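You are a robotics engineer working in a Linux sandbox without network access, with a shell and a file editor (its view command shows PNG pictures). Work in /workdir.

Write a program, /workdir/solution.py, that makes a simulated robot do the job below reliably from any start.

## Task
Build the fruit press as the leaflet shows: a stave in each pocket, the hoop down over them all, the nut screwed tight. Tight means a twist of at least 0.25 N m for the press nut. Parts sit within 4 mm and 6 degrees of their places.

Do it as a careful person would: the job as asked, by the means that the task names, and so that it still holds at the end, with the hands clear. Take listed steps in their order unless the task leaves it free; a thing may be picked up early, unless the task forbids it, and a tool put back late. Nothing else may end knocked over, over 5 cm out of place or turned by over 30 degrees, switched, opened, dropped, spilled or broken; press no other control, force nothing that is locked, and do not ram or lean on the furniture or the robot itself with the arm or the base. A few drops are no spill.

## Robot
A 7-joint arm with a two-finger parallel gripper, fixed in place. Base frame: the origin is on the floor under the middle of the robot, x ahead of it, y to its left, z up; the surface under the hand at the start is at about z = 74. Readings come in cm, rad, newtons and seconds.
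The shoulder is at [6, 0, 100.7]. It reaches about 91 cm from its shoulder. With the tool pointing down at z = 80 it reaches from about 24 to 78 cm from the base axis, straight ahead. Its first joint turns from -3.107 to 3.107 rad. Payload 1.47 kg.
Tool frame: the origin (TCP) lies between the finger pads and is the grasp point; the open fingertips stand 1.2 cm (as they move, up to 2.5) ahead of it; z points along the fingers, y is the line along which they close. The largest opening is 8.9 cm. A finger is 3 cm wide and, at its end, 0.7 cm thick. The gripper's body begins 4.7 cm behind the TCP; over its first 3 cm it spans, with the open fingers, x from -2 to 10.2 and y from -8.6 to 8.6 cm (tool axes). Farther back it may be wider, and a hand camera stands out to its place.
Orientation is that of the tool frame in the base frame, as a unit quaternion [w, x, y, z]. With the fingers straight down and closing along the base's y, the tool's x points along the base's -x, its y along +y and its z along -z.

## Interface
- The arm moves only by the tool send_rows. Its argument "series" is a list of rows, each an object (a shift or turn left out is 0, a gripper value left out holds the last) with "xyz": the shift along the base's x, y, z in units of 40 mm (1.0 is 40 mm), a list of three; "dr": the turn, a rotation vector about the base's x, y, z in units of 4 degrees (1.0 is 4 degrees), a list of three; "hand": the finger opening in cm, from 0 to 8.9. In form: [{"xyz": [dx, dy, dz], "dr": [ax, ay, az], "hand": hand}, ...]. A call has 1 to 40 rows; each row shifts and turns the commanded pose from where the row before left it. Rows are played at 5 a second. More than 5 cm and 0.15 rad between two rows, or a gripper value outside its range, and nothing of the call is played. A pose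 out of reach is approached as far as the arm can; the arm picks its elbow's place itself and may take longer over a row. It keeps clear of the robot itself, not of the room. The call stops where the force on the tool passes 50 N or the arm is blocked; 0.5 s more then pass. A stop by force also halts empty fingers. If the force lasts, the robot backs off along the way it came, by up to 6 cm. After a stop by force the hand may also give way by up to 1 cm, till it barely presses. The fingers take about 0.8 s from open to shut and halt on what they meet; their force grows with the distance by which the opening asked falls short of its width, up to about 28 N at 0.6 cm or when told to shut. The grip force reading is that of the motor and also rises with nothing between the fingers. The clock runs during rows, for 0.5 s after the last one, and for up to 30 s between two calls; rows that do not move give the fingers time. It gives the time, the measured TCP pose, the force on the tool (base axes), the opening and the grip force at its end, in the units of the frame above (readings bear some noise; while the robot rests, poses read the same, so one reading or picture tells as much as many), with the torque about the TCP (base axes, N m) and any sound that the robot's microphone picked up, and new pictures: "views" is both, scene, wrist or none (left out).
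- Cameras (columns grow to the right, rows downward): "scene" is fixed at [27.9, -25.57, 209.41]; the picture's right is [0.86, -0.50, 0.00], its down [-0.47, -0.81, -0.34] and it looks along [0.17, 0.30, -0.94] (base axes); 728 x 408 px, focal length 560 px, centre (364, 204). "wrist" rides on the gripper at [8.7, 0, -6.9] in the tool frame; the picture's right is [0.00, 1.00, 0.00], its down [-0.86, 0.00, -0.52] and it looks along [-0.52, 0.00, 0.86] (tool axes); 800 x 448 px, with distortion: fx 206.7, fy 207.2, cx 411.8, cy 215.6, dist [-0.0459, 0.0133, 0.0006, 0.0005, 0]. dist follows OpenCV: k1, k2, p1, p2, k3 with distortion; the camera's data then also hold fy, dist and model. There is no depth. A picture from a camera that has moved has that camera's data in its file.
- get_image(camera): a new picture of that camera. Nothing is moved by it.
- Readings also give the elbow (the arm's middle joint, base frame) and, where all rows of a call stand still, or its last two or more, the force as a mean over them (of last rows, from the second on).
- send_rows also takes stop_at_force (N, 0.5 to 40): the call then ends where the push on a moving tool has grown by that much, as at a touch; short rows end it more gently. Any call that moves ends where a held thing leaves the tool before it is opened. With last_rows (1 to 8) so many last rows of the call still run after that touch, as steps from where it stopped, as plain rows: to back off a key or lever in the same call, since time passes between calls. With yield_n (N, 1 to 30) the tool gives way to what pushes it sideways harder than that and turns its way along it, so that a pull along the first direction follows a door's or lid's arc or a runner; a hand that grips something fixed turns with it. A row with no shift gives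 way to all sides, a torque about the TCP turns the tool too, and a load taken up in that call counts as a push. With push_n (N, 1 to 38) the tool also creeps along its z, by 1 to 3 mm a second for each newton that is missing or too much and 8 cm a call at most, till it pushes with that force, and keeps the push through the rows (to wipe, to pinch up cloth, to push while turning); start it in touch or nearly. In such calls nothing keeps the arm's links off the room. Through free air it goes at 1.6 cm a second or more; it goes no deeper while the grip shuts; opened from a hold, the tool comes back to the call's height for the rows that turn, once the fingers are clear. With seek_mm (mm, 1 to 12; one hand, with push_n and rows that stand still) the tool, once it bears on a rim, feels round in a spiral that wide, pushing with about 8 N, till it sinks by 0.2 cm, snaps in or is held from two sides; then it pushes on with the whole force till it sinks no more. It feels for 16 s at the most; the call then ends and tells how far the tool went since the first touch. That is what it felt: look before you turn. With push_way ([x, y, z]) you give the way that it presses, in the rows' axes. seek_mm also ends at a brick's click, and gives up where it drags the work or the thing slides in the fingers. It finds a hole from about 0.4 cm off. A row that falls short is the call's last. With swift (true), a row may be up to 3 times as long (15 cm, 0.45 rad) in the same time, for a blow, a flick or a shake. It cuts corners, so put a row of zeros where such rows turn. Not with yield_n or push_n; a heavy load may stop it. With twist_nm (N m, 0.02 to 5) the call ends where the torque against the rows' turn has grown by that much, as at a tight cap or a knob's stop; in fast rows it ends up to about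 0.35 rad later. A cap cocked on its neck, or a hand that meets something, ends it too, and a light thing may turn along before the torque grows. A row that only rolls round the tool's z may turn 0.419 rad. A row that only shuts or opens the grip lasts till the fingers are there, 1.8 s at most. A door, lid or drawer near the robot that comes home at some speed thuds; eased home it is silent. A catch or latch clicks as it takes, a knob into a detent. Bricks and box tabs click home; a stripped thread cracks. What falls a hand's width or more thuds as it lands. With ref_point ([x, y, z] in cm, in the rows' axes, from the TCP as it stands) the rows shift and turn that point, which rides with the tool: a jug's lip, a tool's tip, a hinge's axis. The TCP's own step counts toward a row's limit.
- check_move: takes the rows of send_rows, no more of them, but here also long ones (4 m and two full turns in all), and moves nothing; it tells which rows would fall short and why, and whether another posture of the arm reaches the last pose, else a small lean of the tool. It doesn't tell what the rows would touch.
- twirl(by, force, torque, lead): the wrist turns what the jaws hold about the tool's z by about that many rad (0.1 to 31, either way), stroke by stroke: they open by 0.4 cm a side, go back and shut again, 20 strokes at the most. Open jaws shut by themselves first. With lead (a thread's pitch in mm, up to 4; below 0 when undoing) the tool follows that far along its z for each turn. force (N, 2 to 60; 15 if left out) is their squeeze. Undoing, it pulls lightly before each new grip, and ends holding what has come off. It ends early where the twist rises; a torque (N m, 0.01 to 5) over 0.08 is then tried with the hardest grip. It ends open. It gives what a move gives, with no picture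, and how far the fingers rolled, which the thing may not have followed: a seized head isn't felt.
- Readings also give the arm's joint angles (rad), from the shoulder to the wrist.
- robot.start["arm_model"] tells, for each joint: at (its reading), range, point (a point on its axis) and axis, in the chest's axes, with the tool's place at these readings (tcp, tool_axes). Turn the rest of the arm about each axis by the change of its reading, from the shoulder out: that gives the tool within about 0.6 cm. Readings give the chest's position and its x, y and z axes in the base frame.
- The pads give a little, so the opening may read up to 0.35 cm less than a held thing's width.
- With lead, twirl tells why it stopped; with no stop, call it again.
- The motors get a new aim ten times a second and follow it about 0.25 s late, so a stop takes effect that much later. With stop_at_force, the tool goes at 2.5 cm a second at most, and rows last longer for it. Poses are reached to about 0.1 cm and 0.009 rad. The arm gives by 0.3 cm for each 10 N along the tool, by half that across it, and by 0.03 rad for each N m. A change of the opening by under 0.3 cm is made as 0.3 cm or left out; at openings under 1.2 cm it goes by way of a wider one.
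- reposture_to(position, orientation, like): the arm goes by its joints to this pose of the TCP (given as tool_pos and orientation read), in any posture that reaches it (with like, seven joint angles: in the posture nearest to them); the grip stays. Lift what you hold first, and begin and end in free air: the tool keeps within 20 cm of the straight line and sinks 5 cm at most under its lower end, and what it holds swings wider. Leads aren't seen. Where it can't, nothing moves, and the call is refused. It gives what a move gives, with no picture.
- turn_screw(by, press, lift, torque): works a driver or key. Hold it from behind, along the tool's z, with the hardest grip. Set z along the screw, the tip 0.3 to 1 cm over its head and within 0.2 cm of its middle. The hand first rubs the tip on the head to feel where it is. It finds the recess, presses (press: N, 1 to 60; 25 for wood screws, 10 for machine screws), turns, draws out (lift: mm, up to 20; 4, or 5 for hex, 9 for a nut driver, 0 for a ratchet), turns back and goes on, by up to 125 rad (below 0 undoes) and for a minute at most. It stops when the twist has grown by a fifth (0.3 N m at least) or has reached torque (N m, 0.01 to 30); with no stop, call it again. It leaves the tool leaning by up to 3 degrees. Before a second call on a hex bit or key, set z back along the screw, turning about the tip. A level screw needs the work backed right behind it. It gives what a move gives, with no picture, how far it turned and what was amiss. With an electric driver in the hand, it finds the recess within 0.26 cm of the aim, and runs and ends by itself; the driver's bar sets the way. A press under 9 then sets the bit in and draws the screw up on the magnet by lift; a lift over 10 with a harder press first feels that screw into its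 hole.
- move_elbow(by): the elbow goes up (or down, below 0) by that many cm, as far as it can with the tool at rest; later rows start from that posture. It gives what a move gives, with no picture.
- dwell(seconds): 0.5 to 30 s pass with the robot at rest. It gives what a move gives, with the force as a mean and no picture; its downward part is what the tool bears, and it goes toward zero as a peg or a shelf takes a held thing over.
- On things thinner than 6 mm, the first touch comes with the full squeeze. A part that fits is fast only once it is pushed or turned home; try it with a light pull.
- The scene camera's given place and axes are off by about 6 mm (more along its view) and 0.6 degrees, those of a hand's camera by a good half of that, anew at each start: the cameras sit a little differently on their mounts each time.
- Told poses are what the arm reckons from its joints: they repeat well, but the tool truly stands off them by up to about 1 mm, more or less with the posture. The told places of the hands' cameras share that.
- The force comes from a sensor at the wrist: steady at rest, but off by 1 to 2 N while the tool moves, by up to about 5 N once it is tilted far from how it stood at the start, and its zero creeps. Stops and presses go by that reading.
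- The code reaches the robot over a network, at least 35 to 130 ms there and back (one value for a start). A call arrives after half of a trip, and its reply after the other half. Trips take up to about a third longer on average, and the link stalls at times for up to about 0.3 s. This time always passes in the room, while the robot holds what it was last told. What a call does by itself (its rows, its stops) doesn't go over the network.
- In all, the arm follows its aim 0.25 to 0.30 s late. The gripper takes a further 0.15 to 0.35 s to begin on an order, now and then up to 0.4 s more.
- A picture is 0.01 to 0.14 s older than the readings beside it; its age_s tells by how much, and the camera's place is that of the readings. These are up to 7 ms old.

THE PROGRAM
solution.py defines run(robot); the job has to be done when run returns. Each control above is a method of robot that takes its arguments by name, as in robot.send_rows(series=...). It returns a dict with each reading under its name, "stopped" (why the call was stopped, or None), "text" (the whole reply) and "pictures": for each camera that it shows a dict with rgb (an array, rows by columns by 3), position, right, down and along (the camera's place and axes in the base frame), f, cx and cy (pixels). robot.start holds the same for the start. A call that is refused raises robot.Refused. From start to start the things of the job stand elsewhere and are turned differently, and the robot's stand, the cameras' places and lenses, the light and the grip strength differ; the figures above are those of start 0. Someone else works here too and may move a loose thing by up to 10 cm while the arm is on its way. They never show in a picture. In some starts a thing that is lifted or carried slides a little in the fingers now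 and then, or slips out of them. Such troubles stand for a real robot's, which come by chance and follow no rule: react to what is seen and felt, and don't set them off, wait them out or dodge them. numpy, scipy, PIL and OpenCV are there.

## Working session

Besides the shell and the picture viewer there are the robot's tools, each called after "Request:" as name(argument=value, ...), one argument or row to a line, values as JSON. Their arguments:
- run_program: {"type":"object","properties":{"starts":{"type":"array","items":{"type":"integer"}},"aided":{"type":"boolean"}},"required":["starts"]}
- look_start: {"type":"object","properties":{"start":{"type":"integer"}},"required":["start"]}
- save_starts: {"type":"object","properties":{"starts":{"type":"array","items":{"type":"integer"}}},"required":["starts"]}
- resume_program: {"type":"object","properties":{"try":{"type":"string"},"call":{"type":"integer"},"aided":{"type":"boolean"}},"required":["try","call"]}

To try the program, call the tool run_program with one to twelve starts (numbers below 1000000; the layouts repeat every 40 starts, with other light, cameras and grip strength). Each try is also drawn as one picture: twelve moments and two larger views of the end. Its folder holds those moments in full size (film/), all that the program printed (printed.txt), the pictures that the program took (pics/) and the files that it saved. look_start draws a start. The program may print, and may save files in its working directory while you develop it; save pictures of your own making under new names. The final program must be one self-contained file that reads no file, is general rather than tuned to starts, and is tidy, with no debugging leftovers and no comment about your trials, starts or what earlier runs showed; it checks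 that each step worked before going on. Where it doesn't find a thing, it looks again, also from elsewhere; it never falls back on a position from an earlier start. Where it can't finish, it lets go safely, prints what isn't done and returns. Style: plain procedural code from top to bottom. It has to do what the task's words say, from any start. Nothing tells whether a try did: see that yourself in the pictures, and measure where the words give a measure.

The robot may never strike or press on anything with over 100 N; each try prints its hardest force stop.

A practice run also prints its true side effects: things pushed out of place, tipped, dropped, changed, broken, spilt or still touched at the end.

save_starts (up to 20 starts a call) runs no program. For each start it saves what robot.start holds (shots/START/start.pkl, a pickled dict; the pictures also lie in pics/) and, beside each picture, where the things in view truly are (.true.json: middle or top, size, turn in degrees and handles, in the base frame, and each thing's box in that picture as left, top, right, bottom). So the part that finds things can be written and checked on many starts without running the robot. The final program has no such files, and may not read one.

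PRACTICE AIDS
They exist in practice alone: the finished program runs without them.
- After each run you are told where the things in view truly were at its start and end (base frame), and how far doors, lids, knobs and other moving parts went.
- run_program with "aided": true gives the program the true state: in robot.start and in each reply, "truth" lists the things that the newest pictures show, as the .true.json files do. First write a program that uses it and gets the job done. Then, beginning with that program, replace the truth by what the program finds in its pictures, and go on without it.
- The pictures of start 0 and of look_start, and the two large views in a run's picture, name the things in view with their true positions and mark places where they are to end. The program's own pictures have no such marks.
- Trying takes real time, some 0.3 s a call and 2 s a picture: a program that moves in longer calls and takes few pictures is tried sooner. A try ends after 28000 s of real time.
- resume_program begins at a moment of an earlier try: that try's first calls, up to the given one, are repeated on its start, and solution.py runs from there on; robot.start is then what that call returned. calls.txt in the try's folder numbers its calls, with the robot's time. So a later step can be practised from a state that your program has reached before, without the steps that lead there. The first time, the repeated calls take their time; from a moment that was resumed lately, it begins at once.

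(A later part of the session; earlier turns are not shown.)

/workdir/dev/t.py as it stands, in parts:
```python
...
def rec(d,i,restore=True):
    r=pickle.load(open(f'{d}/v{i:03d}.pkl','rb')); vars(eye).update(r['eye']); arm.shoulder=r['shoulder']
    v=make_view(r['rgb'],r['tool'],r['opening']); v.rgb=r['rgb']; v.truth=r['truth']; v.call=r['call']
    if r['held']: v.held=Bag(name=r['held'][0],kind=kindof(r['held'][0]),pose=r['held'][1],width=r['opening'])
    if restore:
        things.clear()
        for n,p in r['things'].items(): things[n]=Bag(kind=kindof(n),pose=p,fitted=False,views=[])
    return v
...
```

```bash
cd /workdir; cat src/f_handle.py
```

```text
# ---------------------------------------------------------------- taking a part

def easiest(grip, goals):
    """The goals for a part in this grip that the arm can reach and rise from, the easiest first."""
    tools = np.reshape(goals, (-1, 4, 4)) @ grip.tool
    costs = strain(tools) + strain(pose(7 * UP) @ tools)
    return [goals[index] for index in np.argsort(costs) if costs[index] < np.inf]


def has_room(heights, tool, width):
    """Whether the hand, from a little open to shut on a part of this width, keeps above the heights."""
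    return dip(heights, tool, hand_skin(width, min(width + 1.6, 8.9))) < -0.04


def known_table():
    """The outline around both boards: there is surely table under it."""
    boards = np.vstack([apply(things[board].pose, things[board].kind.edges[:, :3]) for board in ("rack", "tray")])
    return cv2.convexHull(boards[:, :2].astype(np.float32))


def free_spots(kind, near, heights):
    """Flat places on and between the boards with room to set a part down and take it afresh, the nearest first."""
    footprint = skin_of([ring(0, max(np.hypot(*kind.skin.T[:2]).max() + 0.7, 3), 0, 0.1)], 0.5)
    places = [arm.shoulder * (1, 1, 0) + reach * heading(angle) for reach in np.arange(36, 71, 1.5) for angle in np.arange(-1.8, 1.8, 0.03)]
    table, spots = known_table(), []
    for place in sorted(places, key=lambda place: np.linalg.norm(place - near)):
        if cv2.pointPolygonTest(table, place[:2].tolist(), True) > 3 and all(np.hypot(*(place - spot)[:2]) > 4 for spot in spots):
            under = heights[cells(footprint + place)]
            if np.ptp(under) < 0.3 and under.max() < BOARD + 0.3:
                spots.append(place + UP * under.max())
    return spots[:14]


def handy_grips(kind, place, heights):
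    """The grips for which arm and hand have room at a part's pose, the best first, each with the frame that it counts from."""
    choices = [(place @ twin, grip) for twin in [np.eye(4)] + kind.twins for grip in kind.grips]
    tools = np.array([frame @ grip.tool for frame, grip in choices])
    costs = (strain(tools) + strain(tools @ pose(-7 * UP))) / 2 + [grip.cost for _, grip in choices]
    costs += sum(1.0 / (1 + np.linalg.norm(tools - failed, axis=(1, 2))) for failed in arm.failed_grips)
    for index in np.argsort(costs)[:np.isfinite(costs).sum()]:
        if has_room(heights, tools[index], choices[index][1].width):
            yield choices[index]


def set_down_goals(kind, grip, attitude_there, spots, heights):
    """Poses at the spots, in one attitude but any turn, at which the hand can let go of a part."""
    rest = resting(kind, attitude_there, 0)
    goals = easiest(grip, [pose(spot) @ turn @ rest for spot in spots for turn in spins(12)])
    return [goal for goal in goals[:60] if has_room(heights, goal @ grip.tool, grip.width)]


def plan_to_stand(kind, place, spots, heights):
    """A grip and a free spot to stand a part upright. A squat part may be let go leaning, as it rights itself."""
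    for frame, grip in handy_grips(kind, place, heights):
        ease = np.clip(grip.pitch, -0.35, 0.35) if kind in (NUT, SPACER) and abs(grip.pitch) > 0.8 else 0
        if grip.tool[2, 2] < 0.1 and abs(grip.tool[2, 1]) < 0.1:
            for goal in set_down_goals(kind, grip, pose(axes=rot(-ease * grip.tool[:3, 1])), spots, heights):
                return frame, grip, goal, False


def plan(name, seat):
    """Choose a grip and where to take the part: to its seat if it can, else upright to a free spot, else to where it can be stood up.

    Returns the part's pose as the grip counts it, the grip, the goal, and whether that is the seat.
    """
    kind, place, heights = things[name].kind, things[name].pose, terrain(0.25, without=[name])
    for frame, grip in handy_grips(kind, place, heights):
        if grip.seats:
            for goal in easiest(grip, [things["pan"].pose @ seat @ turn for turn in kind.alike]):
                return frame, grip, goal, True
    spots = free_spots(kind, place[:3, 3], heights)
    choice = plan_to_stand(kind, place, spots, heights)
    if choice:
        return choice
    for frame, grip in islice(handy_grips(kind, place, heights), 3):
        goals = set_down_goals(kind, grip, pose(axes=frame[:3, :3]), spots, heights)
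        for goal in sorted(goals, key=lambda goal: goal[:3, 2] @ heading(bearing(goal[:3, 3])))[:8]:
            if plan_to_stand(kind, goal, spots, heights):
                return frame, grip, goal, False
    raise Trouble("no grip reaches it")


def grasp(name, frame, grip):
    """Shut the fingers on a thing, after a last look at it."""
    thing = things[name]
    travel(frame @ grip.tool @ pose(-7 * UP), hand=min(grip.width + 1.6, 8.9))
    view, others = snap(), around(frame, name)
    if abs(frame[2, 2]) > 0.9999:
        frame, _ = fit(thing.kind, frame, [view], (*LEVEL[:5], 0.004), others, reaches=(5, 4, 3, 2, 1.5))
    else:
        frame, _ = fit(thing.kind, frame, thing.views + [view], LOOSE, others, reaches=(3, 2, 1.5, 1.5))
    if agreement(thing.kind, frame, [view], others) < 0.5 * thing.kind.clear:
        raise Trouble("it is no longer where it was")
    thing.pose, tool = frame, frame @ grip.tool
    arm.failed_grips.append(tool)
    go(tool @ pose(-3 * UP))
    if feel(tool, 6, 0.3) and apart(arm.tool, tool) > 0.3:
        raise Trouble("the fingers met something on the way to it")
    go(tool)
    settle(tool)
    set_hand(0)
    if abs(arm.opening - grip.width) > 0.5:
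        raise Trouble("the fingers missed it")
    error = inverse(tool) @ arm.tool
    in_hand = inverse(grip.tool @ pose(error[:3, 3] * (1, 0, 1), rot(turn_of(error) * (0, 1, 0))))
    arm.held = Bag(name=name, kind=thing.kind, pose=in_hand, width=arm.opening)


def take(name, frame, grip):
    """Pick a part up."""
    grasp(name, frame, grip)
    del things[name]
    go(shifted(arm.aim, UP * (2.2 if arm.held.kind is STAVE else 1.2)), step=0.7)
    arm.failed_grips.pop()


def tool_for(goal):
    return goal @ inverse(arm.held.pose)


def held_height():
    return (arm.tool @ arm.held.pose)[2, 3]


def measure_held(view):
    """Fit how the part sits between the pads, which leave it free to slide and to turn about the closing line."""
    held = arm.held
    pads = view.tool @ pose((0, 0, fingertip(held.width) - 0.8))
    kind, doubt = held.kind, (0.3, 0.05, 0.3, 0.02, 0.05, 0.08 if held.kind is HOOP else 0.02)
    if kind is STAVE:
        kind, doubt = HELD_STAVE, (0.2, 0.03, 0.15, 0.01, 0.02, 0.003)
    start = view.tool @ held.pose
    frame, mark = fit(kind, start, [view], doubt, around(start), reaches=(5, 4, 3, 2), about=pads)
    if mark < 0.8 * kind.clear:
        for slide in np.ndindex(3, 3, 3):
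            x, z, pitch = (np.array(slide) - 1) * (0.4, 0.4, 0.12)
            moved = pads @ pose((x, 0, z), rot((0, pitch, 0))) @ inverse(pads) @ start
            other, other_mark = fit(kind, moved, [view], doubt, around(start), reaches=(6, 4, 3, 2, 2), about=pads)
            if other_mark > mark + 0.05:
                frame, mark = other, other_mark
    held.pose = inverse(view.tool) @ frame


def let_go(spare, rise):
    """Open the fingers a little and rise clear of the part."""
    width, arm.held = arm.opening, None
    set_hand(min(width + spare, 8.9))
    with suppress(Trouble):
        go(shifted(arm.aim, rise * UP), step=1.0)


def set_down(goal):
    """Stand the held part on a free spot."""
    name, kind = arm.held.name, arm.held.kind
    travel(tool_for(shifted(goal, 1.5 * UP)))
    go(tool_for(shifted(goal, 0.7 * UP)))
    feel(tool_for(shifted(goal, -0.4 * UP)), 3, 0.1)
    things[name] = Bag(kind=kind, pose=goal if tilt_of(goal) > 0.4 else levelled(goal, goal[2, 3]), fitted=False, views=[])
    let_go(1.6, 3)


def put_aside():
    """Set the held part down on the nearest free spot, much as it hangs."""
    held, heights = arm.held, terrain(0.25)
    frame, grip = arm.tool @ held.pose, Bag(tool=inverse(held.pose), width=round(held.width, 1))
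    attitude_there = np.eye(4) if tilt_of(frame) < 0.6 else pose(axes=frame[:3, :3])
    goals = set_down_goals(held.kind, grip, attitude_there, free_spots(held.kind, frame[:3, 3], heights), heights)
    if not goals:
        raise Trouble("there is no room to set it down")
    set_down(goals[0])


# ---------------------------------------------------------------- keeping track of the pan

def press():
    """The names of the pan and of all that sits in it."""
    return ["pan"] + [name for name, thing in things.items() if thing.fitted]


def move_pan(frame):
    change = levelled(frame, TABLE) @ inverse(things["pan"].pose)
    for name in press():
        things[name].pose = change @ things[name].pose


def pan_is_there(view, least=0.6):
    """Whether a picture shows the pan about where it was, with at least this share of its usual clearness."""
    pan = things["pan"].pose
    frame, mark = fit(PAN, pan, [view], (0.1, 0.1, 0.005, 0.0005, 0.0005, 0.01), around(pan, "pan"), reaches=(5, 4, 3, 2, 1.5))
    if mark > least * PAN.clear:
        move_pan(frame)
    return mark > least * PAN.clear


def refind_pan():
    centre = things["pan"].pose[:3, 3]
    views = glance(centre + 4 * UP, 36)
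    frame, share = locate("pan", PAN, views, centre, 16, [things["pan"].pose])
    if share < 0.55:
        raise Trouble("the pan is no longer to be seen")
    move_pan(frame)
    views = [look(frame[:3, 3] + 4 * UP, 28, turn, 0.3) for turn in (-1.5, 0, 1.5)]
    move_pan(face_spout(fit(PAN, frame, views, LEVEL, around(frame, "pan"))[0], views))


def pan_is_handy():
    """Whether upright fingers reach all the pan's pockets."""
    return 33 < reach_of(things["pan"].pose[:3, 3]) < 63.4


def fetch_pan():
    """Slide the pan by its spindle to the nearest free place where it is handy. It is too heavy to lift, so it is only eased."""
    refind_pan()
    centre, heights, table = things["pan"].pose[:3, 3], terrain(without=press()), known_table()
    footprint = skin_of([ring(0, 9.7, 0, 0.1)], 0.7)

    def effort(place):
        crowding = np.mean(heights[cells(footprint + np.linspace(centre, place, 8)[:, None])] > TABLE + 0.5)
        return np.linalg.norm(place - centre) + 500 * crowding + max(0, 4 - cv2.pointPolygonTest(table, place[:2].tolist(), True))

    reach = np.clip(reach_of(centre), 36, 62.3)
    place = min((arm.shoulder * (1, 1, 0) + UP * TABLE + reach * heading(bearing(centre) + angle) for angle in np.linspace(-0.2, 0.2, 41)), key=effort)
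    choice = next(handy_grips(PAN, things["pan"].pose, terrain(0.25, without=["pan"])), None)
    if not choice:
        raise Trouble("the pan cannot be brought within reach")
    grasp("pan", *choice)
    start = arm.tool
    try:
        go(shifted(arm.aim, 0.35 * UP))
        feel(shifted(arm.aim, place - centre), 25, 0.4)
    finally:
        move_pan(shifted(things["pan"].pose, (arm.tool - start)[:3, 3]))
        let_go(2.4, 5)
    refind_pan()


# ---------------------------------------------------------------- putting a part in its place

def way_round(start, end):
    """Waypoints for a stave that keep it outside the pan on its way to the end, as far as the arm's reach allows."""
    centre = things["pan"].pose[:3, 3] * (1, 1, 0)
    (first, distance), (last, radius) = ((azimuth(each[:3, 3] - centre), np.hypot(*(each[:3, 3] - centre)[:2])) for each in (start, end))
    sweep = wrap(last - first)
    sweep = np.sign(sweep) * max(0, abs(sweep) - np.arccos(min(1, radius / distance)))
    way = []
    for angle in last - np.linspace(sweep, 0, int(abs(sweep) / 0.5) + 2):
        places = [centre + UP * end[2, 3] + length * heading(angle) for length in np.linspace(radius, 5.2, 12)]
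        way.append(pose(next((place for place in places if 27 < reach_of(place) < 68.7), places[-1]), end[:3, :3]))
    return way[:-1] + [shifted(way[-1], UP * max(0, dip(terrain(1.0), way[-1], STAVE.skin) + 0.7))]


def hover(seat, above):
    """Carry the held part to a pose given from its seat, and look at how it and the pan stand."""
    for least in (0.82, 0.7, 0.6):
        if not pan_is_handy():
            raise Trouble("the pan has been moved out of reach")
        goal = things["pan"].pose @ above @ seat
        way = way_round(arm.tool @ arm.held.pose, goal) if arm.held.kind is STAVE else [goal]
        travel(*[tool_for(each) for each in way])
        view = snap()
        if pan_is_there(view, least):
            measure_held(view)
            return
        refind_pan()
    raise Trouble("the pan does not stay in its place")


def insert(goal, mouth, entry, offsets, force):
    """Lower the held part until it is `entry` cm into an opening at the height `mouth`, trying beside it where it lands on the edge."""
    for offset in offsets:
        aim = shifted(goal, offset + UP * (mouth - goal[2, 3]))
        above = tool_for(shifted(aim, 0.45 * UP))
        go(shifted(arm.aim, UP * max(0, above[2, 3] - arm.aim[2, 3])), above, step=1.5)
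        settle(above, arm.held.pose[:3, 3])
        feel(tool_for(shifted(aim, -UP * (entry + 0.3))), force, 0.12)
        if held_height() < mouth - entry:
            return
    go(shifted(arm.aim, UP))
    raise Trouble("it does not go in")


def lower(height, force):
    """Slide the entered part on down to a height, as far as it goes with a light push."""
    for _ in range(2):
        if not feel(shifted(arm.aim, UP * (height - held_height())), force, 0.25) or held_height() < height + 0.3:
            return


def spiral(step):
    return [np.zeros(3)] + [turns * step * heading(2 * np.pi * k / count) for turns, count in ((1, 6), (2, 10)) for k in range(count)]


def touch_stave(name, seat):
    """Press lightly on a stave's top with the shut fingers, and note whether it stands in its pocket."""
    goal, shut = things["pan"].pose @ seat, fingertip(0)
    top = pose(goal[:3, 3] + UP * (7.6 + shut), arm.aim[:3, :3])
    go(shifted(top, 1.9 * UP), hand=0)
    play([arm.aim])
    touched = feel(shifted(top, -0.5 * UP), 4, 0.25)
    if touched and arm.tool[2, 3] > top[2, 3] + 0.25:
        feel(shifted(top, -0.5 * UP), 12, 0.15)
    proud = arm.tool[2, 3] - top[2, 3]
    go(shifted(top, 2.5 * UP))
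    if not touched:
        raise Trouble("it is not in its pocket")
    things[name] = Bag(kind=STAVE, pose=shifted(goal, UP * proud * (proud > 0.3)), fitted=proud <= 0.3, views=[])
    if proud > 0.3:
        raise Trouble("it stands proud of its pocket")


def put_stave(seat):
    """Bring a stave in from outside the ring, between its neighbours, and down into its pocket."""
    name, outward = arm.held.name, seat[:3, 3] * (1, 1, 0) / 5.2
    hover(seat, pose(5.3 * outward + 2.4 * UP))
    goal = things["pan"].pose @ seat
    outward = things["pan"].pose[:3, :3] @ outward
    along, offset = np.cross(UP, outward), (arm.tool @ arm.held.pose - goal)[:3, 3]
    over = shifted(goal, UP * max(offset[2], 2.4))
    go(tool_for(shifted(over, offset @ outward * outward)), tool_for(over), step=1.2)
    if offset[2] > 3.5 and feel(tool_for(shifted(goal, 2.4 * UP)), 6, 0.4):
        raise Trouble("it does not pass between its neighbours")
    insert(goal, goal[2, 3] + 1.7, 0.4, [a * along + b * outward for b in (0, 0.2, -0.2) for a in (0, 0.14, -0.14, 0.28, -0.28)], 10)
    lower(goal[2, 3] + 0.05, 10)
    let_go(0.6, 3.8)
    touch_stave(name, seat)


def see_seated(name, kind, seat):
    """Look whether a part that was just let go sits in its place, and note where it is."""
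    goal = things["pan"].pose @ seat
    view, others = snap(), around(goal)
    doubt = (0.08, 0.08, 0.5, 0.02, 0.02, 0.1)
    fits = [fit(kind, shifted(goal, UP * lift), [view], doubt, others) for lift in np.arange(0, SPINDLE_TOP - seat[2, 3], 0.6)]
    frame, mark = max(fits, key=lambda entry: entry[1] + 0.05 * (apart(entry[0], goal) < 0.6))
    if mark < 0.5 * kind.clear:
        raise Trouble("it is not on the press")
    good = apart(frame, goal) < 0.25 + 0.025 * apart(goal, view.tool @ eye.mount)
    things[name] = Bag(kind=kind, pose=goal if good else frame, fitted=good, views=[])
    if not good:
        raise Trouble("it has not slid down")


def put_hoop(seat):
    hover(seat, pose(UP * (SPINDLE_TOP + 0.9 - seat[2, 3])))
    goal = things["pan"].pose @ seat
    go(tool_for(shifted(goal, UP * (held_height() - goal[2, 3]))))
    insert(goal, goal[2, 3] + 1.6, 0.6, spiral(0.2), 4)
    lower(goal[2, 3], 5)
    let_go(1.0, 5)
    see_seated("hoop", HOOP, seat)


def thread_on(seat, entry):
    """Lower the held part over the spindle's tip."""
    for _ in range(3):
        hover(seat, pose(UP * (SPINDLE_TOP + 0.9 - seat[2, 3])))
        insert(things["pan"].pose @ seat, TABLE + SPINDLE_TOP, entry, spiral(0.15), 5)
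        if pan_is_there(snap()):
            return
        go(shifted(arm.aim, 2 * UP))
    raise Trouble("the pan does not stay in its place")


def put_on_spindle(seat):
    """Take a part down the spindle as far as the hand has room; from there it slides."""
    name, kind = arm.held.name, arm.held.kind
    thread_on(seat, 0.8)
    goal = things["pan"].pose @ seat
    room = dip(terrain(), tool_for(goal), hand_skin(round(arm.opening, 1), round(arm.opening + 0.9, 1)))
    lower(goal[2, 3] + max(0.05, min(room + 0.3, SPINDLE_TOP - seat[2, 3] - 1)), 7)
    let_go(0.9, 5)
    see_seated(name, kind, seat)


# ---------------------------------------------------------------- screwing the nut down

NUT_SEAT = TABLE + 13.0     # the height of the nut's underside when it bears on the washer
LAST_ROLL = -1.7            # the wrist's roll at the end of a stroke
TIGHT = 0.55                # N m: the twist asked for, with a margin


def nut_tool(roll, tips):
    """The tool over the spindle with its fingertips at a height."""
    centre = things["pan"].pose[:3, 3]
    return pose((*centre[:2], tips + fingertip(3.0)), attitude(bearing(centre) + roll))


def turned(angle):
    """The commanded pose turned about the upright axis of the held nut."""
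    axis = pose((arm.aim @ arm.held.pose)[:3, 3])
    return axis @ spin(angle) @ inverse(axis) @ arm.aim


def stroke(last_roll=LAST_ROLL):
    """Turn the nut until the wrist has this roll, pressing lightly. True where the twist has begun to rise."""
    sweep = last_roll - lean_and_roll(arm.aim)[1]
    return play([turned(angle) for angle in np.linspace(0, sweep, int(abs(sweep) / 0.14) + 2)[1:]], push_n=5, twist_nm=0.2)


def start_nut(seat):
    thread_on(seat, 0.3)
    stroke()


def see_nut():
    """Let go of the nut and look from above how it stands on the spindle. None where it is not there."""
    arm.held = None
    set_hand(4.3)
    go(nut_tool(lean_and_roll(arm.aim)[1], TABLE + SPINDLE_TOP + 2.8))
    view, top = snap(), things["pan"].pose @ pose((0, 0, SPINDLE_TOP - 1))
    guesses = [shifted(top @ turn, UP * lift) for turn in spins(36)[:18] for lift in (-0.4, 0.2)]
    guess = max(guesses, key=lambda frame: agreement(NUT, frame, [view]))
    nut, mark = fit(NUT, guess, [view], (0.05, 0.05, 0.5, 0.01, 0.01, 0.2))
    return nut if mark > 0.5 * NUT.clear else None


def regrip(nut):
    """Turn the wrist back and grip the nut's hub across its wings."""
    roll = LAST_ROLL + 0.8 + (azimuth(nut[:3, 0]) - bearing(nut[:3, 3]) - LAST_ROLL - 0.8) % np.pi
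    tool = nut_tool(roll, TABLE + SPINDLE_TOP - 0.8)
    go(shifted(tool, 3.6 * UP))
    if feel(tool, 6, 0.4) and apart(arm.tool, tool) > 0.5:
        raise Trouble("the fingers met its wings")
    settle(tool)
    set_hand(0)
    if abs(arm.opening - 3.0) > 0.4:
        raise Trouble("the fingers missed it")
    arm.held = Bag(name="nut", kind=NUT, pose=inverse(arm.tool) @ pose(nut[:3, 3], rot(UP * azimuth(tool[:3, 0]))), width=arm.opening)


def tighten():
    """Turn on in small steps until the wrist feels the nut's twist. False where it does not come."""
    while lean_and_roll(arm.aim)[1] > LAST_ROLL - 0.2:
        play([turned(-0.05)] * 3)
        if arm.torque[2] > TIGHT:
            return True
    return False


def screw_down():
    """Turn the nut, stroke by stroke, until it is tight on the washer. False where it has come off the spindle."""
    tight = False
    for _ in range(40):
        try:
            nut = see_nut()
            if nut is None:
                refind_pan()
                travel(nut_tool(0, TABLE + SPINDLE_TOP + 2.8))
                nut = see_nut()
            if nut is None:
                return False
            down = nut[2, 3] < NUT_SEAT + 0.4
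            if tight and down:
                return True
            tight = False
            regrip(nut)
            if stroke():
                if down:
                    tight = tighten()
                else:
                    stroke(2.2)
        except Trouble as trouble:
            print(f"nut: {trouble}")
    raise Trouble("the nut does not screw down")
```

```bash
cd /workdir; for f in dev/build.sh dev/hook.py dev/t.py dev/cases.py dev/lg.sh dev/rep.py dev/state.py dev/resume.py dev/run_drop.py; do echo "=== $f"; cat $f; done; ls runs | tail -30
```

```text
=== dev/build.sh
#!/bin/bash
# build.sh [extra files...]: concatenates the sources, extras and the dev hook
cd /workdir; cat src/[a-z]_*.py "$@" dev/hook.py > solution.py; python3 -c "import ast;ast.parse(open('solution.py').read())"
=== dev/hook.py

# ================= development hook (not part of the final program)
import pickle, time, builtins, json
DEV = Bag(n=0, truth=None, log=open("log.txt", "w"), t0=time.time(), sim=0, calls=0, quiet=False, prints=0, last='')
np.set_printoptions(precision=2, suppress=True, linewidth=200)
def log(*a):
    builtins.print(f"[{DEV.calls} {DEV.sim:.0f}s]", *a, file=DEV.log, flush=True)
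def ypr(f): return np.r_[f[:3, 3], np.degrees(azimuth(f[:3, 0])), np.degrees(tilt_of(f))].round(2)
class Spy:
    def __init__(s, robot): s._r = robot; s.start = robot.start; s.Refused = robot.Refused
    def __getattr__(s, name):
        f = getattr(s._r, name)
        def call(**kw):
            if name == "send_rows" and globals().get("meddle"): kw = meddle(kw)
            r = f(**kw); DEV.calls += 1; DEV.sim = r.get("time_s", DEV.sim)
            if name == "get_image":
                DEV.truth = r.get("truth")
                rec = dict(rgb=r["pictures"]["wrist"]["rgb"], tool=arm.tool, opening=arm.opening, truth=DEV.truth, eye=dict(vars(eye)), shoulder=arm.shoulder,
                           things={k: t.pose for k, t in things.items()}, held=arm.held and (arm.held.name, arm.held.pose), call=DEV.calls)
                pickle.dump(rec, open(f"v{DEV.n:03d}.pkl", "wb")); log("pic", DEV.n); DEV.n += 1
            elif "tool_pos" in r:
                heard = [l for l in r["text"].split("\n") if "heard" in l]
                log(" ", name, len(kw.get("series", [])), {k: v for k, v in kw.items() if k not in ("series", "like", "position", "orientation")} or "", r["tool_pos"], "F", r["force"], "T", r["wrist_torque"], "w", r["gripper_width"], "J", np.round(r["joint angles"], 1), (r["stopped"] or "")[:60], *heard)
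            return r
        return call
def print(*a):
    DEV.last = " ".join(map(str, a)); DEV.prints += 1; log("PRINT", *a)
_fit = fit
KINDS = {id(v): k for k, v in list(globals().items()) if isinstance(v, Bag) and hasattr(v, "solids")}
def fit(kind, start, views, *a, **k):
    f, m = _fit(kind, start, views, *a, **k)
    if not DEV.quiet: log("    fit", KINDS.get(id(kind)), len(views), ypr(start), "->", ypr(f), round(float(m), 2))
    return f, m
def _trace(n):
    f = globals()[n]
    def g(*a, **k):
        log("STEP", n, a[0] if a and isinstance(a[0], str) else ""); return f(*a, **k)
    globals()[n] = g
for _n in "install insert lower touch_stave set_down put_aside fetch_pan refind_pan find inspect grasp hover let_go see_seated regrip see_nut untwist".split():
    if _n != "untwist": _trace(_n)
_locate = locate
def locate(name, kind, views, place, radius, *a, **k):
    DEV.quiet = True; t = time.time()
    try: f, m = _locate(name, kind, views, place, radius, *a, **k)
    finally: DEV.quiet = False
    tr = ""
    if f is not None and DEV.truth:
        mid = middle_of(kind, f); key = name.split()[0]
        c = [t_ for t_ in DEV.truth if key in t_["name"] and "board" not in t_["name"]]
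        if c: b = min(c, key=lambda t_: np.linalg.norm(mid - t_["centre"])); tr = f"truth off {np.linalg.norm(mid - b['centre']):.2f} tilt {b['tilt']}"
    log("LOCATE", name, radius, f is not None and ypr(f), round(float(m), 2), f"{time.time() - t:.0f}s", tr); return f, m
_plan = plan
def plan(name, seat):
    r = _plan(name, seat); log("PLAN", name, ypr(r[0]), "w", r[1].width, "pitch", round(np.degrees(r[1].pitch)), "goal", ypr(r[2]), r[3]); return r
_fm = fit_mount
def fit_mount(g, v):
    DEV.quiet = True; f = _fm(g, v); DEV.quiet = False
    log("    fit PAN 6", ypr(f), np.round([agreement(PAN, f, [x]) for x in v], 2)); return f
_run = run
def run(robot):
    try: _run(Spy(robot))
    except Exception:
        import traceback; print(traceback.format_exc()[-400:])
    builtins.print(DEV.last, "| prints", DEV.prints, "sim", DEV.sim, "calls", DEV.calls, "pics", DEV.n, "real", round(time.time() - DEV.t0))
=== dev/t.py
import sys,glob,pickle,time,numpy as np,cv2
sys.path.insert(0,'/workdir/dev')
import cam as C
exec("".join(open(f).read() for f in sorted(glob.glob("/workdir/src/[a-z]_*.py"))),globals())
np.set_printoptions(precision=3,suppress=True,linewidth=170)
def qpose(r):
    q=r['orientation']; return pose(r['tool_pos'],Rotation.from_quat([q[1],q[2],q[3],q[0]]).as_matrix())
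def oldview(f):
    c=C.load(f); v=make_view(c['rgb'],qpose(c['last']),c['last']['gripper_width']); v.rgb=c['rgb']; v.truth=c['truth']
    eye.f,eye.fy,eye.cx,eye.cy,eye.dist=c['f'],c['fy'],c['cx'],c['cy'],[float(x) for x in c['dist']]
    return v
NOM=pose((8.69,0,-6.95),Rotation.from_matrix(np.array([[0,1,0],[-0.856,0,-0.517],[-0.517,0,0.856]]).T).as_matrix())
x4=np.load('/workdir/dev/cal4.npy'); M4=NOM@pose(x4[:3],rot(-x4[3:6]))
def over(v,items,centre,half,size=400,gam=1.3,others=(),txt=''):
    cam=v.tool@eye.mount; u=project(cam,np.array(centre,float)); d=max(3,apply(inverse(cam),np.array(centre,float))[2]); s=size/(2*half*eye.f/d)
    M=np.array([[s,0,size/2-s*u[0]],[0,s,size/2-s*u[1]]])
    im=cv2.warpAffine(np.ascontiguousarray(v.rgb[:,:,::-1]),M,(size,size),flags=cv2.INTER_CUBIC); im=(255*(im/255.)**(1/gam)).astype(np.uint8)
    for kind,fr in items:
        P=apply(fr,outline(kind,fr,v,others)[:,:3]) if hasattr(kind,'solids') else apply(fr,kind[:,:3])
        for p in project(cam,P)*s+M[:,2]: cv2.circle(im,(int(round(p[0]*4)),int(round(p[1]*4))),4,(0,255,0),-1,cv2.LINE_AA,2)
    if txt: cv2.putText(im,txt,(3,14),0,0.5,(0,255,255),1)
    return im
def ypr(f): return np.r_[f[:3,3],np.degrees(azimuth(f[:3,0])),np.degrees(tilt_of(f))].round(2)
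def groupfit(kind,groups,frame,V,others=(),reach=1.5,its=6):
    "groups: name->(fn(a,b)->edges,a,b); fits a,b of each with the pose fixed"
    out={}
    for name,(fn,*x) in groups.items():
        x=np.array(x,float)
        for it in range(its):
            A=np.eye(len(x))*4.; b=np.zeros(len(x)); cl=[]; rs=[]
            for i,v in enumerate(V):
                fr=frame[i] if isinstance(frame,list) else frame
                cam=v.tool@eye.mount; E=fn(*x)
                k2=Bag(solids=kind.solids,edges=np.c_[E]); vis=outline(k2,fr,v,others); m=(np.abs(E[:,None,:]-vis[None]).sum(2)<1e-9).any(1) if len(vis) else np.zeros(len(E),bool)
                if m.sum()<3: continue
                px,n=traced(cam,carried(fr,E[m])); off,c=edge_offsets(v.image,px,n,reach)
                J=[]
                for k in range(len(x)):
                    E2=fn(*(x+1e-3*np.eye(len(x))[k])); J.append(((project(cam,apply(fr,E2[m,:3]))-px)*n).sum(1)/1e-3 if len(E2)==len(E) else 0*off)
                J=np.array(J).T; w=c/(1+(off/0.7)**2); A+=J.T@(w[:,None]*J); b+=J.T@(w*off); cl.append(c); rs.append(off[c>0.5])
            x+=np.linalg.solve(A,b)
        rs=np.concatenate(rs); out[name]=x; print(name,x,'clear',np.concatenate(cl).mean().round(2),'mad',np.median(np.abs(rs)).round(2),len(rs))
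    return out
KN={'clutter':CLUTTER,'pan':PAN,'rack':RACK,'tray':TRAY,**PARTS}
def kindof(n): return STAVE if 'stave' in n else KN[n]
def rec(d,i,restore=True):
    r=pickle.load(open(f'{d}/v{i:03d}.pkl','rb')); vars(eye).update(r['eye']); arm.shoulder=r['shoulder']
    v=make_view(r['rgb'],r['tool'],r['opening']); v.rgb=r['rgb']; v.truth=r['truth']; v.call=r['call']
    if r['held']: v.held=Bag(name=r['held'][0],kind=kindof(r['held'][0]),pose=r['held'][1],width=r['opening'])
    if restore:
        things.clear()
        for n,p in r['things'].items(): things[n]=Bag(kind=kindof(n),pose=p,fitted=False,views=[])
    return v
def why(name):
    thing=things[name]; kind=thing.kind; heights=terrain(0.25,without=[name])
    frames=[thing.pose]+[thing.pose@t for t in kind.twins]; ch=[(f,g) for f in frames for g in kind.grips]
    tools=np.array([f@g.tool for f,g in ch]); c=strain(tools)+strain(tools@pose(-7*UP)); ok=np.where(c<np.inf)[0]
    sk={w:hand_skin(w,min(w+1.6,8.9)) for w in {g.width for g in kind.grips}}
    d=np.array([dip(heights,tools[i],sk[ch[i][1].width]) for i in ok]); print(name,len(ch),len(ok),'clear',(d<-0.04).sum(),np.sort(d)[:3],sorted({(ch[i][1].width,round(np.degrees(ch[i][1].pitch))) for i in ok[d<-0.04]}),len(free_spots(kind,thing.pose[:3,3],heights)))
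    return ch,ok[d<-0.04],sk,heights
=== dev/cases.py
exec(open('/workdir/dev/t.py').read())
import re
def cases(pattern,runs,first=True):
    "(run, name, last picture index, pose found) at each print that matches"
    out=[]
    for d in runs:
        seen=set(); pic=None; loc=None
        for l in open(d+'/log.txt'):
            if ' pic ' in l: pic=int(l.split()[-1])
            m=re.search(r'PRINT ([a-z]+(?: \d)?): (.*)',l)
            if m and re.search(pattern,m.group(2)) and not (first and m.group(1) in seen):
                seen.add(m.group(1)); out.append((d,m.group(1),pic))
    return out
def load(d,name,pic):
    V=[rec(d,pic-1),rec(d,pic)]; arm.failed_grips=[]
    for n,t in things.items(): t.fitted = n not in('pan',name) and np.hypot(*(t.pose-things['pan'].pose)[:2,3])<5.5 and tilt_of(t.pose)<0.01
    t=things[name]; t.pose,s=locate(name,t.kind,V,middle_of(t.kind,t.pose),4,[t.pose],True); t.views=V
    return V,s
=== dev/lg.sh
#!/bin/bash
# lg.sh run pattern before after [count] [width] ; J=1 keeps the joints
if [ -z "$J" ]; then X='s/ J \[[^]]*\]//'; else X='s/ T \[[^]]*\]//'; fi
grep -m${5:-1} -B$3 -A$4 -E "$2" runs/$1/log.txt | sed -E "s/ +/ /g; s/send_rows/sr/; s/\{.stop_at_force.: ([0-9.]+)\}/f\1/; $X; s/\[ /[/g; s/ \]/]/g; s/stopped in row ([0-9]+): the force.*/STOP\1/" | cut -c1-${6:-150}
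=== dev/rep.py
# rep.py rundirs: short report of each try
import sys,re,os
for d in sys.argv[1:]:
    L=open(d+'/log.txt').read().split('\n'); P=open(d+'/printed.txt').read().strip().split('\n')
    seq=''; cur=None; j3=0; ne=nr=0
    for l in L:
        m=re.search(r'STEP (\w+) ?(.*)',l)
        if m:
            cur=m.group(1)
            if cur=='install': seq+=' '+m.group(2).replace('stave ','')[:3]+':'
            elif cur in ('set_down','fetch_pan','refind_pan','find','put_aside'): seq+='{%s}'%cur[:4]
            continue
        m=re.search(r'J \[([^\]]*)\]',l)
        if m: j3=max(j3,abs(float(m.group(1).split()[2])))
        ne+='move_elbow' in l; nr+='reposture_to' in l
        if 'stop_at_force' in l:
            st='stopped' in l
            if cur=='insert': seq+='x' if st else 'i'
            elif cur=='lower': seq+='S' if st else 'L'
            elif cur=='touch_stave' and "12}" in l: seq+='!'
        elif "push_n" in l: seq+='T' if 'stopped' in l else 't'
        if 'PRINT' in l: seq+='[P%s]'%l[1:].split()[0]
        elif 'heard' in l: seq+='<%s>'%l.split('heard')[1].strip(': ')[:8]
    print('==',os.path.basename(d),seq,f'| j3 {j3} elb {ne} rep {nr}'); print('   '+' | '.join(P)[:600])
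=== dev/state.py
# state.py run index -> dev/_state.py with the pickled state of that picture
import sys,pickle
r=pickle.load(open(f'/workdir/runs/{sys.argv[1]}/v{int(sys.argv[2]):03d}.pkl','rb')); r.pop('rgb'); r.pop('truth')
print(r['call'],list(r['things']),r['held'] and r['held'][0])
open('/workdir/dev/_state.py','w').write("\nSTATE=%r\n"%pickle.dumps(r))
=== dev/resume.py

def restore(robot):
    import pickle
    r = pickle.loads(STATE); start = robot.start
    arm.robot, arm.held, arm.readings, arm.failed_grips, arm.shoulder = robot, None, 1, [], r['shoulder']
    vars(eye).update(r['eye'])
    KN = {'clutter': CLUTTER, 'pan': PAN, 'rack': RACK, 'tray': TRAY, **PARTS}
    for n, p in r['things'].items():
        things[n] = Bag(kind=KN.get(n, STAVE), pose=p, fitted=False, views=[])
    for n, t in things.items():
        t.fitted = n != 'pan' and np.hypot(*(t.pose - things['pan'].pose)[:2, 3]) < 5.5
    arm.aim = np.eye(4); note(robot.send_rows(series=[{}])); arm.aim = arm.tool
    if r['held']: arm.held = Bag(name=r['held'][0], kind=KN.get(r['held'][0], STAVE), pose=r['held'][1], width=arm.opening)
=== dev/run_drop.py

# forced drops: the first carry of some parts is cut short and the fingers open
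DROP = Bag(done=set(), rng=None, in_hover=False)
def meddle(kw):
    rows = kw["series"]
    if DROP.rng is None: DROP.rng = np.random.default_rng(int(abs(arm.shoulder[2] * 1000 + eye.f * 1000 if hasattr(eye, "f") else 0)) % 100000)
    if not (DROP.in_hover and arm.held and len(rows) > 8) or arm.held.name in DROP.done: return kw
    DROP.done.add(arm.held.name)
    if DROP.rng.random() > (0.6 if arm.held.kind is STAVE else 0.5): return kw
    k = DROP.rng.integers(2, len(rows) - 2)
    rows = [dict(r) for r in rows[:k + 3]]; rows[k]["hand"] = min(8.9, arm.opening + 1.2)
    log("DROP", arm.held.name, k, len(kw["series"]))
    return dict(series=rows + [{}] * 2 + [{"xyz": [0, 0, 0.5]}] * 2 + [{"hand": 0}] + [{}] * 4)
_hover0 = hover
def hover(*a):
    DROP.in_hover = True
    try: _hover0(*a)
    finally: DROP.in_hover = False
_install0 = install
def install(name, kind, seat, put):
    try: _install0(name, kind, seat, put)
    except Trouble as e:
        print("GAVE UP", name)
        if kind is not STAVE: raise
        if arm.held: put_aside()
        lost = things.pop(name, None)
        if lost: lost.kind = Bag(**vars(STAVE)); things["lost " + name] = lost
        things[name] = Bag(kind=STAVE, pose=things["pan"].pose @ pose((0, 0, -20)), fitted=True)
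ATTEMPTS = 9
014_start14
014_start2
014_start30
014_start33
014_start6
014_start9
015_start14
015_start2
015_start9
016_start9
017_start21
017_start3
017_start30
017_start4
017_start6
017_start8
018_start30
019_start27
019_start3
019_start30
019_start4
019_start6
019_start8
020_start27
021_start12
021_start24
021_start27
021_start32
021_start36
021_start4
```

```bash
cd /workdir; python3 dev/rep.py runs/021_start* | cut -c1-700; for r in 4 12 24 27 32 36; do echo "== $r"; grep -E "PRINT|DROP" runs/021_start$r/log.txt | sed -E 's/ +/ /g' | cut -c1-90 | uniq -f2 -c | head -24; done
```

```text
== 021_start12 {find}{find} str:iL pla:iL 2:[P92]{find}ixiL 1:[P153]{find}[P181][P198][P214][P228][P240][P254][P271][P278][P280] 0:[P292]{find}{set_}{set_}iL 5:[P379]{find}[P397][P411][P421][P435][P446][P464][P477][P494][P496] 9:[P509][P520][P526][P532][P538][P545][P552][P561][P570][P572] 4:iL 3:iL 8:[P626]{find}[P644][P650][P656][P662][P669][P678][P684][P690][P692] 7:[P704]{find}[P722][P728][P734][P740][P747][P756][P762][P768][P770] 6:iL hoo:[P810]{find}iL spa:[P865]{find}iL was:iL nut:[P940]{find}[P959][P965][P971][P977][P983][P989][P995][P1003][P1005][P1005] | j3 2.4 elb 52 rep 21
   stave 2: it slipped out of the fingers | stave 1: it slipped out of the fingers | stave 1: the fingers missed it | stave 1: the fingers missed it | stave 1: the fingers missed it | stave 1: the fingers missed it | stave 1: the fingers met something on the way to it | stave 1: the fingers missed it | stave 1: the fingers missed it | stave 1: no grip reaches it | GAVE UP stave 1 | stave 0: it slipped out of the fingers | stave 5: it slipped out of the fingers | stave 5: it is no longer where it was | stave 5: the fingers missed it | stave 5: no grip reaches it | stave 5: the fingers missed it | 
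== 021_start24 {find}{find} str:[P42]{find}iL pla:[P96]{find}iL 1:iL 0:[P177]{find}[P192][P198][P204][P210][P216][P222][P228][P234][P236] 2:[P247]iL 4:[P271]{find}iL 3:iL 5:[P339]{find}iL 9:[P389]{find}{set_}iL 7:iL 6:iL 8:iL hoo:[P520]{find}iL spa:[P577] was:iL nut:xttttttttttttT[P764] | j3 1.5 elb 20 rep 8
   strainer: it slipped out of the fingers | plate: it slipped out of the fingers | stave 0: it slipped out of the fingers | stave 0: no grip reaches it | stave 0: no grip reaches it | stave 0: no grip reaches it | stave 0: no grip reaches it | stave 0: no grip reaches it | stave 0: no grip reaches it | stave 0: no grip reaches it | stave 0: no grip reaches it | GAVE UP stave 0 | stave 2: the rows must be a list of 1 to 40 entries | stave 4: it slipped out of the fingers | stave 5: it slipped out of the fingers | stave 9: it slipped out of the fingers | hoop: it slipped out of the fingers | space
== 021_start27 {find}{find} str:{fetc}{refi}{refi}[P73]{find}[P90][P96][P102][P108][P114][P120][P126][P133][P135][P135] | j3 0.9 elb 6 rep 1
   strainer: it slipped out of the fingers | strainer: no grip reaches it | strainer: no grip reaches it | strainer: no grip reaches it | strainer: no grip reaches it | strainer: no grip reaches it | strainer: no grip reaches it | strainer: no grip reaches it | strainer: no grip reaches it | GAVE UP strainer | Not done: the strainer is not in its place | sim 375.1 calls 137 pics 45 real 503
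== 021_start32 {find}{find} str:[P37]{find}[P57][P64][P71][P78][P85][P92][P99][P106][P108][P108] | j3 0.8 elb 10 rep 2
   strainer: it slipped out of the fingers | strainer: no grip reaches it | strainer: no grip reaches it | strainer: no grip reaches it | strainer: no grip reaches it | strainer: no grip reaches it | strainer: no grip reaches it | strainer: no grip reaches it | strainer: no grip reaches it | GAVE UP strainer | Not done: the strainer is not in its place | sim 309.2 calls 110 pics 34 real 474
== 021_start36 {find}{find} str:[P42]{find}[P72][P75]{put_}[P75]{put_}[P75]{put_}[P75]{put_}[P75]{put_}[P75]{put_}[P75][P75][P75]{put_} | j3 0.9 elb 6 rep 1
   strainer: it slipped out of the fingers | strainer: the arm fell short | strainer: the arm fell short | strainer: there is no room to set it down | strainer: there is no room to set it down | strainer: there is no room to set it down | strainer: there is no room to set it down | strainer: there is no room to set it down | strainer: there is no room to set it down | GAVE UP strainer | Not done: the strainer is not in its place | sim 246.6 calls 75 pics 23 real 446
== 021_start4 {find}{find} str:iL pla:iL 2:[P91]{find}{set_}<thud>{set_}iL 1:[P180]{find}[P196][P203][P209][P215][P221][P227][P233][P239][P241] 0:[P250]{find}[P265][P271][P277][P283][P289][P295][P301][P307][P309] 5:[P319]{find}[P335][P342][P349][P356][P363][P370][P377][P384][P386] 9:[P398]{find}{set_}{set_}[P463][P469]{set_}{set_}{set_}iL 4:iL 3:iL 8:[P607]{find}[P622][P628][P634][P640][P647][P654][P661][P668][P670] 7:[P682]{find}[P698][P704][P711][P718][P724][P731][P737][P744][P746] 6:xxxxxxxxxxxxxxx[P828]xxxxxxxxxxxxxxx[P904]{put_}{set_}[P914][P920][P931][P944]{set_}{set_}{set_}[P1012] hoo:[P1029]{find}[P1052]iL spa:[P1093]{find}[P1119]{find}iL[P1158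]{find}[P1219][P1226][P1232][P1238][P124
   stave 2: it slipped out of the fingers | stave 1: it slipped out of the fingers | stave 1: no grip reaches it | stave 1: no grip reaches it | stave 1: no grip reaches it | stave 1: no grip reaches it | stave 1: no grip reaches it | stave 1: no grip reaches it | stave 1: no grip reaches it | stave 1: no grip reaches it | GAVE UP stave 1 | stave 0: it slipped out of the fingers | stave 0: no grip reaches it | stave 0: no grip reaches it | stave 0: no grip reaches it | stave 0: no grip reaches it | stave 0: no grip reaches it | stave 0: no grip reaches it | stave 0: no grip reaches it | stave 0: 
== 4
      1 [90 253s] DROP stave 2 17 20
      1 [91 261s] PRINT stave 2: it slipped out of the fingers
      1 [179 449s] DROP stave 1 3 15
      1 [180 454s] PRINT stave 1: it slipped out of the fingers
      8 [196 494s] PRINT stave 1: no grip reaches it
      1 [241 572s] PRINT GAVE UP stave 1
      1 [249 588s] DROP stave 0 25 39
      1 [250 597s] PRINT stave 0: it slipped out of the fingers
      8 [265 632s] PRINT stave 0: no grip reaches it
      1 [309 721s] PRINT GAVE UP stave 0
      1 [318 738s] DROP stave 5 26 38
      1 [319 748s] PRINT stave 5: it slipped out of the fingers
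      8 [335 784s] PRINT stave 5: no grip reaches it
      1 [386 870s] PRINT GAVE UP stave 5
      1 [397 890s] DROP stave 9 18 38
      1 [398 897s] PRINT stave 9: it slipped out of the fingers
      2 [463 1043s] PRINT stave 9: no grip reaches it
      1 [606 1325s] DROP stave 8 5 40
      1 [607 1330s] PRINT stave 8: it slipped out of the fingers
      8 [622 1371s] PRINT stave 8: no grip reaches it
      1 [670 1454s] PRINT GAVE UP stave 8
      1 [681 1474s] DROP stave 7 19 33
      1 [682 1481s] PRINT stave 7: it slipped out of the fingers
      8 [698 1519s] PRINT stave 7: no grip reaches it
== 12
      1 [91 256s] DROP stave 2 26 29
      1 [92 266s] PRINT stave 2: it slipped out of the fingers
      1 [152 377s] DROP stave 1 4 26
      1 [153 381s] PRINT stave 1: it slipped out of the fingers
      4 [181 449s] PRINT stave 1: the fingers missed it
      1 [240 579s] PRINT stave 1: the fingers met something on the way to it
      2 [254 610s] PRINT stave 1: the fingers missed it
      1 [278 660s] PRINT stave 1: no grip reaches it
      1 [280 672s] PRINT GAVE UP stave 1
      1 [291 691s] DROP stave 0 26 40
      1 [292 700s] PRINT stave 0: it slipped out of the fingers
      1 [378 874s] DROP stave 5 21 31
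      1 [379 883s] PRINT stave 5: it slipped out of the fingers
      1 [397 936s] PRINT stave 5: it is no longer where it was
      1 [411 971s] PRINT stave 5: the fingers missed it
      1 [421 994s] PRINT stave 5: no grip reaches it
      1 [435 1033s] PRINT stave 5: the fingers missed it
      1 [446 1060s] PRINT stave 5: it is no longer where it was
      1 [464 1099s] PRINT stave 5: the fingers missed it
      1 [477 1129s] PRINT stave 5: it is no longer where it was
      1 [494 1169s] PRINT stave 5: the fingers missed it
      1 [496 1173s] PRINT GAVE UP stave 5
      1 [508 1194s] DROP stave 9 11 24
      1 [509 1200s] PRINT stave 9: it slipped out of the fingers
== 24
      1 [41 159s] DROP strainer 4 19
      1 [42 164s] PRINT strainer: it slipped out of the fingers
      1 [95 264s] DROP plate 2 26
      1 [96 268s] PRINT plate: it slipped out of the fingers
      1 [176 425s] DROP stave 0 25 37
      1 [177 434s] PRINT stave 0: it slipped out of the fingers
      8 [192 469s] PRINT stave 0: no grip reaches it
      1 [236 543s] PRINT GAVE UP stave 0
      1 [247 563s] DROP stave 2 32 40
      1 [247 563s] PRINT stave 2: the rows must be a list of 1 to 40 entries
      1 [270 608s] DROP stave 4 11 31
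      1 [271 614s] PRINT stave 4: it slipped out of the fingers
      1 [338 754s] DROP stave 5 15 40
      1 [339 761s] PRINT stave 5: it slipped out of the fingers
      1 [388 862s] DROP stave 9 16 32
      1 [389 869s] PRINT stave 9: it slipped out of the fingers
      1 [519 1135s] DROP hoop 2 23
      1 [520 1140s] PRINT hoop: it slipped out of the fingers
      1 [576 1249s] DROP spacer 16 19
      1 [577 1257s] PRINT spacer: it slipped out of the fingers
      1 [764 1655s] PRINT The press is built.
== 27
      1 [72 233s] DROP strainer 4 19
      1 [73 238s] PRINT strainer: it slipped out of the fingers
      8 [90 290s] PRINT strainer: no grip reaches it
      1 [135 372s] PRINT GAVE UP strainer
      1 [135 372s] PRINT Not done: the strainer is not in its place
== 32
      1 [36 155s] DROP strainer 4 20
      1 [37 160s] PRINT strainer: it slipped out of the fingers
      8 [57 220s] PRINT strainer: no grip reaches it
      1 [108 306s] PRINT GAVE UP strainer
      1 [108 306s] PRINT Not done: the strainer is not in its place
== 36
      1 [41 159s] DROP strainer 9 19
      1 [42 165s] PRINT strainer: it slipped out of the fingers
      2 [72 242s] PRINT strainer: the arm fell short
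      6 [75 247s] PRINT strainer: there is no room to set it down
      1 [75 247s] PRINT GAVE UP strainer
      1 [75 247s] PRINT Not done: the strainer is not in its place
```

```bash
cd /workdir; for r in 021_start4 021_start12 021_start24 021_start27 021_start32 021_start36 019_start30; do echo "== $r"; grep -E "LOCATE" runs/$r/log.txt | grep -vE "LOCATE (pan|rack|tray)" | sed -E 's/ +/ /g; s/\[ /[/g' | awk '{off=""; for(i=1;i<=NF;i++) if($i=="off") off=$(i+1); if(off=="" || off>0.9) print}' | cut -c1-120 | awk '{k=$4 $5 int($7/3); if(!(k in s)){s[k]=1; print}}' | head -16; done
```

```text
== 021_start4
[31 109s] LOCATE nut 24 [58.25 -10.44 75. 150.27 0. ] 0.95 66s 
[99 275s] LOCATE stave 2 4 [44.32 31.26 73.3 117.01 7.79] 0.82 8s truth off 9.84 tilt 90
[187 469s] LOCATE stave 1 4 [40.38 23.54 79.43 22.81 86.81] 0.71 9s truth off 5.95 tilt 0
[257 609s] LOCATE stave 0 4 [42.07 17.75 79.36 -167.56 85.34] 0.7 8s truth off 4.89 tilt 0
[326 760s] LOCATE stave 5 4 [48.25 14.77 80.25 112.67 94.2 ] 0.83 9s truth off 12.52 tilt 0
[405 910s] LOCATE stave 9 4 [53.68 18.2 78.11 -100.65 25.03] 0.75 8s truth off 11.87 tilt 0
[614 1345s] LOCATE stave 8 4 [56.56 25.5 79.92 -141.97 79.37] 0.75 9s truth off 4.21 tilt 0
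[689 1494s] LOCATE stave 7 4 [41.52 28.17 78.65 132.68 57.14] 0.78 9s truth off 4.59 tilt 0
[1037 2101s] LOCATE hoop 4 [48.41 23.12 82.89 29.79 2.16] 0.71 8s truth off 17.60 tilt 13
[1101 2252s] LOCATE spacer 4 [47.85 24.12 86.55 125.26 76.59] 0.45 2s truth off 23.29 tilt 0
[1127 2297s] LOCATE spacer 4 [49.49 23.41 86.4 -15.71 71.59] 0.45 2s truth off 16.74 tilt 180
[1169 2384s] LOCATE spacer 14 [60.6 19.6 75.52 -51.37 57.88] 0.66 8s truth off 16.25 tilt 180
[1173 2399s] LOCATE spacer 4 [60.94 18.92 76.38 -45.32 82.49] 0.51 2s truth off 16.79 tilt 180
[1177 2409s] LOCATE spacer 20 [69.63 36.22 74.8 1.93 21.18] 0.71 16s truth off 26.41 tilt 180
[1181 2432s] LOCATE spacer 4 [72.53 35.73 75.93 -150.69 89.25] 0.64 1s 
[1186 2442s] LOCATE spacer 20 [56.31 11.03 75.44 25.65 74.38] 0.6 3s truth off 18.38 tilt 180
== 021_start12
[31 109s] LOCATE nut 24 [65.73 -18.72 74.67 123.45 19.08] 0.85 65s 
[100 281s] LOCATE stave 2 4 [56.92 22.13 79.52 -2.64 76.79] 0.74 9s truth off 4.30 tilt 0
[163 401s] LOCATE stave 1 4 [57.29 19.83 79.73 -153.31 80.89] 0.76 8s truth off 5.83 tilt 0
[299 712s] LOCATE stave 0 4 [57.28 20.96 79.95 -142.82 81.38] 0.82 8s truth off 6.44 tilt 0
[386 895s] LOCATE stave 5 4 [43.63 23.84 78.48 93.89 45.82] 0.8 9s truth off 6.16 tilt 0
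[633 1428s] LOCATE stave 8 4 [46.58 10.61 79.03 101.46 61.38] 0.76 8s truth off 7.46 tilt 0
[711 1587s] LOCATE stave 7 4 [41.3 14.17 74.36 47.55 88.95] 0.87 8s truth off 8.66 tilt 0
[818 1802s] LOCATE hoop 4 [48.99 18.89 83.34 -15.04 2.96] 0.72 6s truth off 16.17 tilt 14
[872 1928s] LOCATE spacer 4 [50.16 18.84 86.29 -15.66 71.18] 0.43 1s truth off 21.43 tilt 0
[930 2030s] LOCATE nut 4 [65.87 -18.85 74.41 123.87 22.52] 1.06 0s 
[951 2072s] LOCATE nut 4 [51.08 18.32 86.98 59.16 83.87] 0.45 9s 
[955 2087s] LOCATE nut 14 [53.62 -2.36 75.45 173.17 91.68] 1.02 7s 
[959 2101s] LOCATE nut 4 [53.66 -2.41 75.58 173.5 94.89] 1.02 0s 
== 021_start24
[29 109s] LOCATE nut 24 [66.01 -11.63 75. 139.03 0.01] 1.02 65s 
[52 184s] LOCATE strainer 4 [47.28 20.9 77.83 -133.89 1.39] 0.74 3s truth off 19.16 tilt 0
[107 289s] LOCATE plate 4 [47.15 20.82 78.51 -133.9 1.45] 0.55 3s truth off 34.28 tilt 0
[184 446s] LOCATE stave 0 4 [54.14 15. 80.01 -69.45 86.34] 0.87 8s truth off 7.90 tilt 0
[278 629s] LOCATE stave 4 4 [55.59 17.76 79.82 -168.6 89.07] 0.71 8s truth off 7.53 tilt 0
[346 774s] LOCATE stave 5 4 [54.97 24.42 79.46 -131.6 74.36] 0.78 8s truth off 5.14 tilt 0
[396 882s] LOCATE stave 9 4 [50.76 29.04 79.75 -83.45 76.96] 0.74 9s truth off 5.56 tilt 0
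[528 1154s] LOCATE hoop 4 [47.13 20.79 83.43 29.85 0.95] 0.8 8s truth off 36.01 tilt 0
[613 1323s] LOCATE nut 4 [66.04 -11.61 75. 139.25 0. ] 1.06 0s 
== 021_start27
[26 105s] LOCATE nut 24 [76.18 -5.99 75. 134.05 0. ] 1.05 67s 
[80 251s] LOCATE strainer 4 [60.38 31.58 77.79 -110.43 2.8 ] 0.7 3s truth off 17.93 tilt 11
[85 262s] LOCATE strainer 14 [69.34 16.19 75.1 -179.66 170.09] 0.99 20s truth off 1.05 tilt 11
[90 290s] LOCATE strainer 4 [69.37 16.22 75.1 -179.42 168.47] 1.02 0s truth off 1.04 tilt 11
== 021_start32
[45 174s] LOCATE strainer 4 [53.41 -16.98 77.86 -97.65 1.54] 0.67 3s truth off 20.04 tilt 12
[52 191s] LOCATE strainer 14 [45.58 -35.31 75.2 179.83 168.63] 1.0 28s truth off 1.05 tilt 12
[57 220s] LOCATE strainer 4 [45.57 -35.31 75.16 -179.94 167.21] 1.03 0s truth off 1.08 tilt 12
== 021_start36
[28 107s] LOCATE nut 24 [91.35 39.79 75.36 40.09 103.88] 0.65 67s 
[50 178s] LOCATE strainer 4 [56.03 29.26 77.92 -36.19 1.52] 0.69 3s truth off 12.34 tilt 0
== 019_start30
```

```bash
cd /workdir; cat > /tmp/m.py <<'E'
exec(open('/workdir/dev/t.py').read())
ims=[]
for d in ['021_start4','021_start12','021_start24','019_start30','019_start3','019_start8']:
    v=rec('/workdir/runs/'+d,0); ims.append(cv2.resize(v.rgb[:400,130:700,::-1],(456,320)))
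cv2.imwrite('/tmp/m.png',np.vstack([np.hstack(ims[:3]),np.hstack(ims[3:])]))
E
python3 /tmp/m.py
```

```text
(no output)
```

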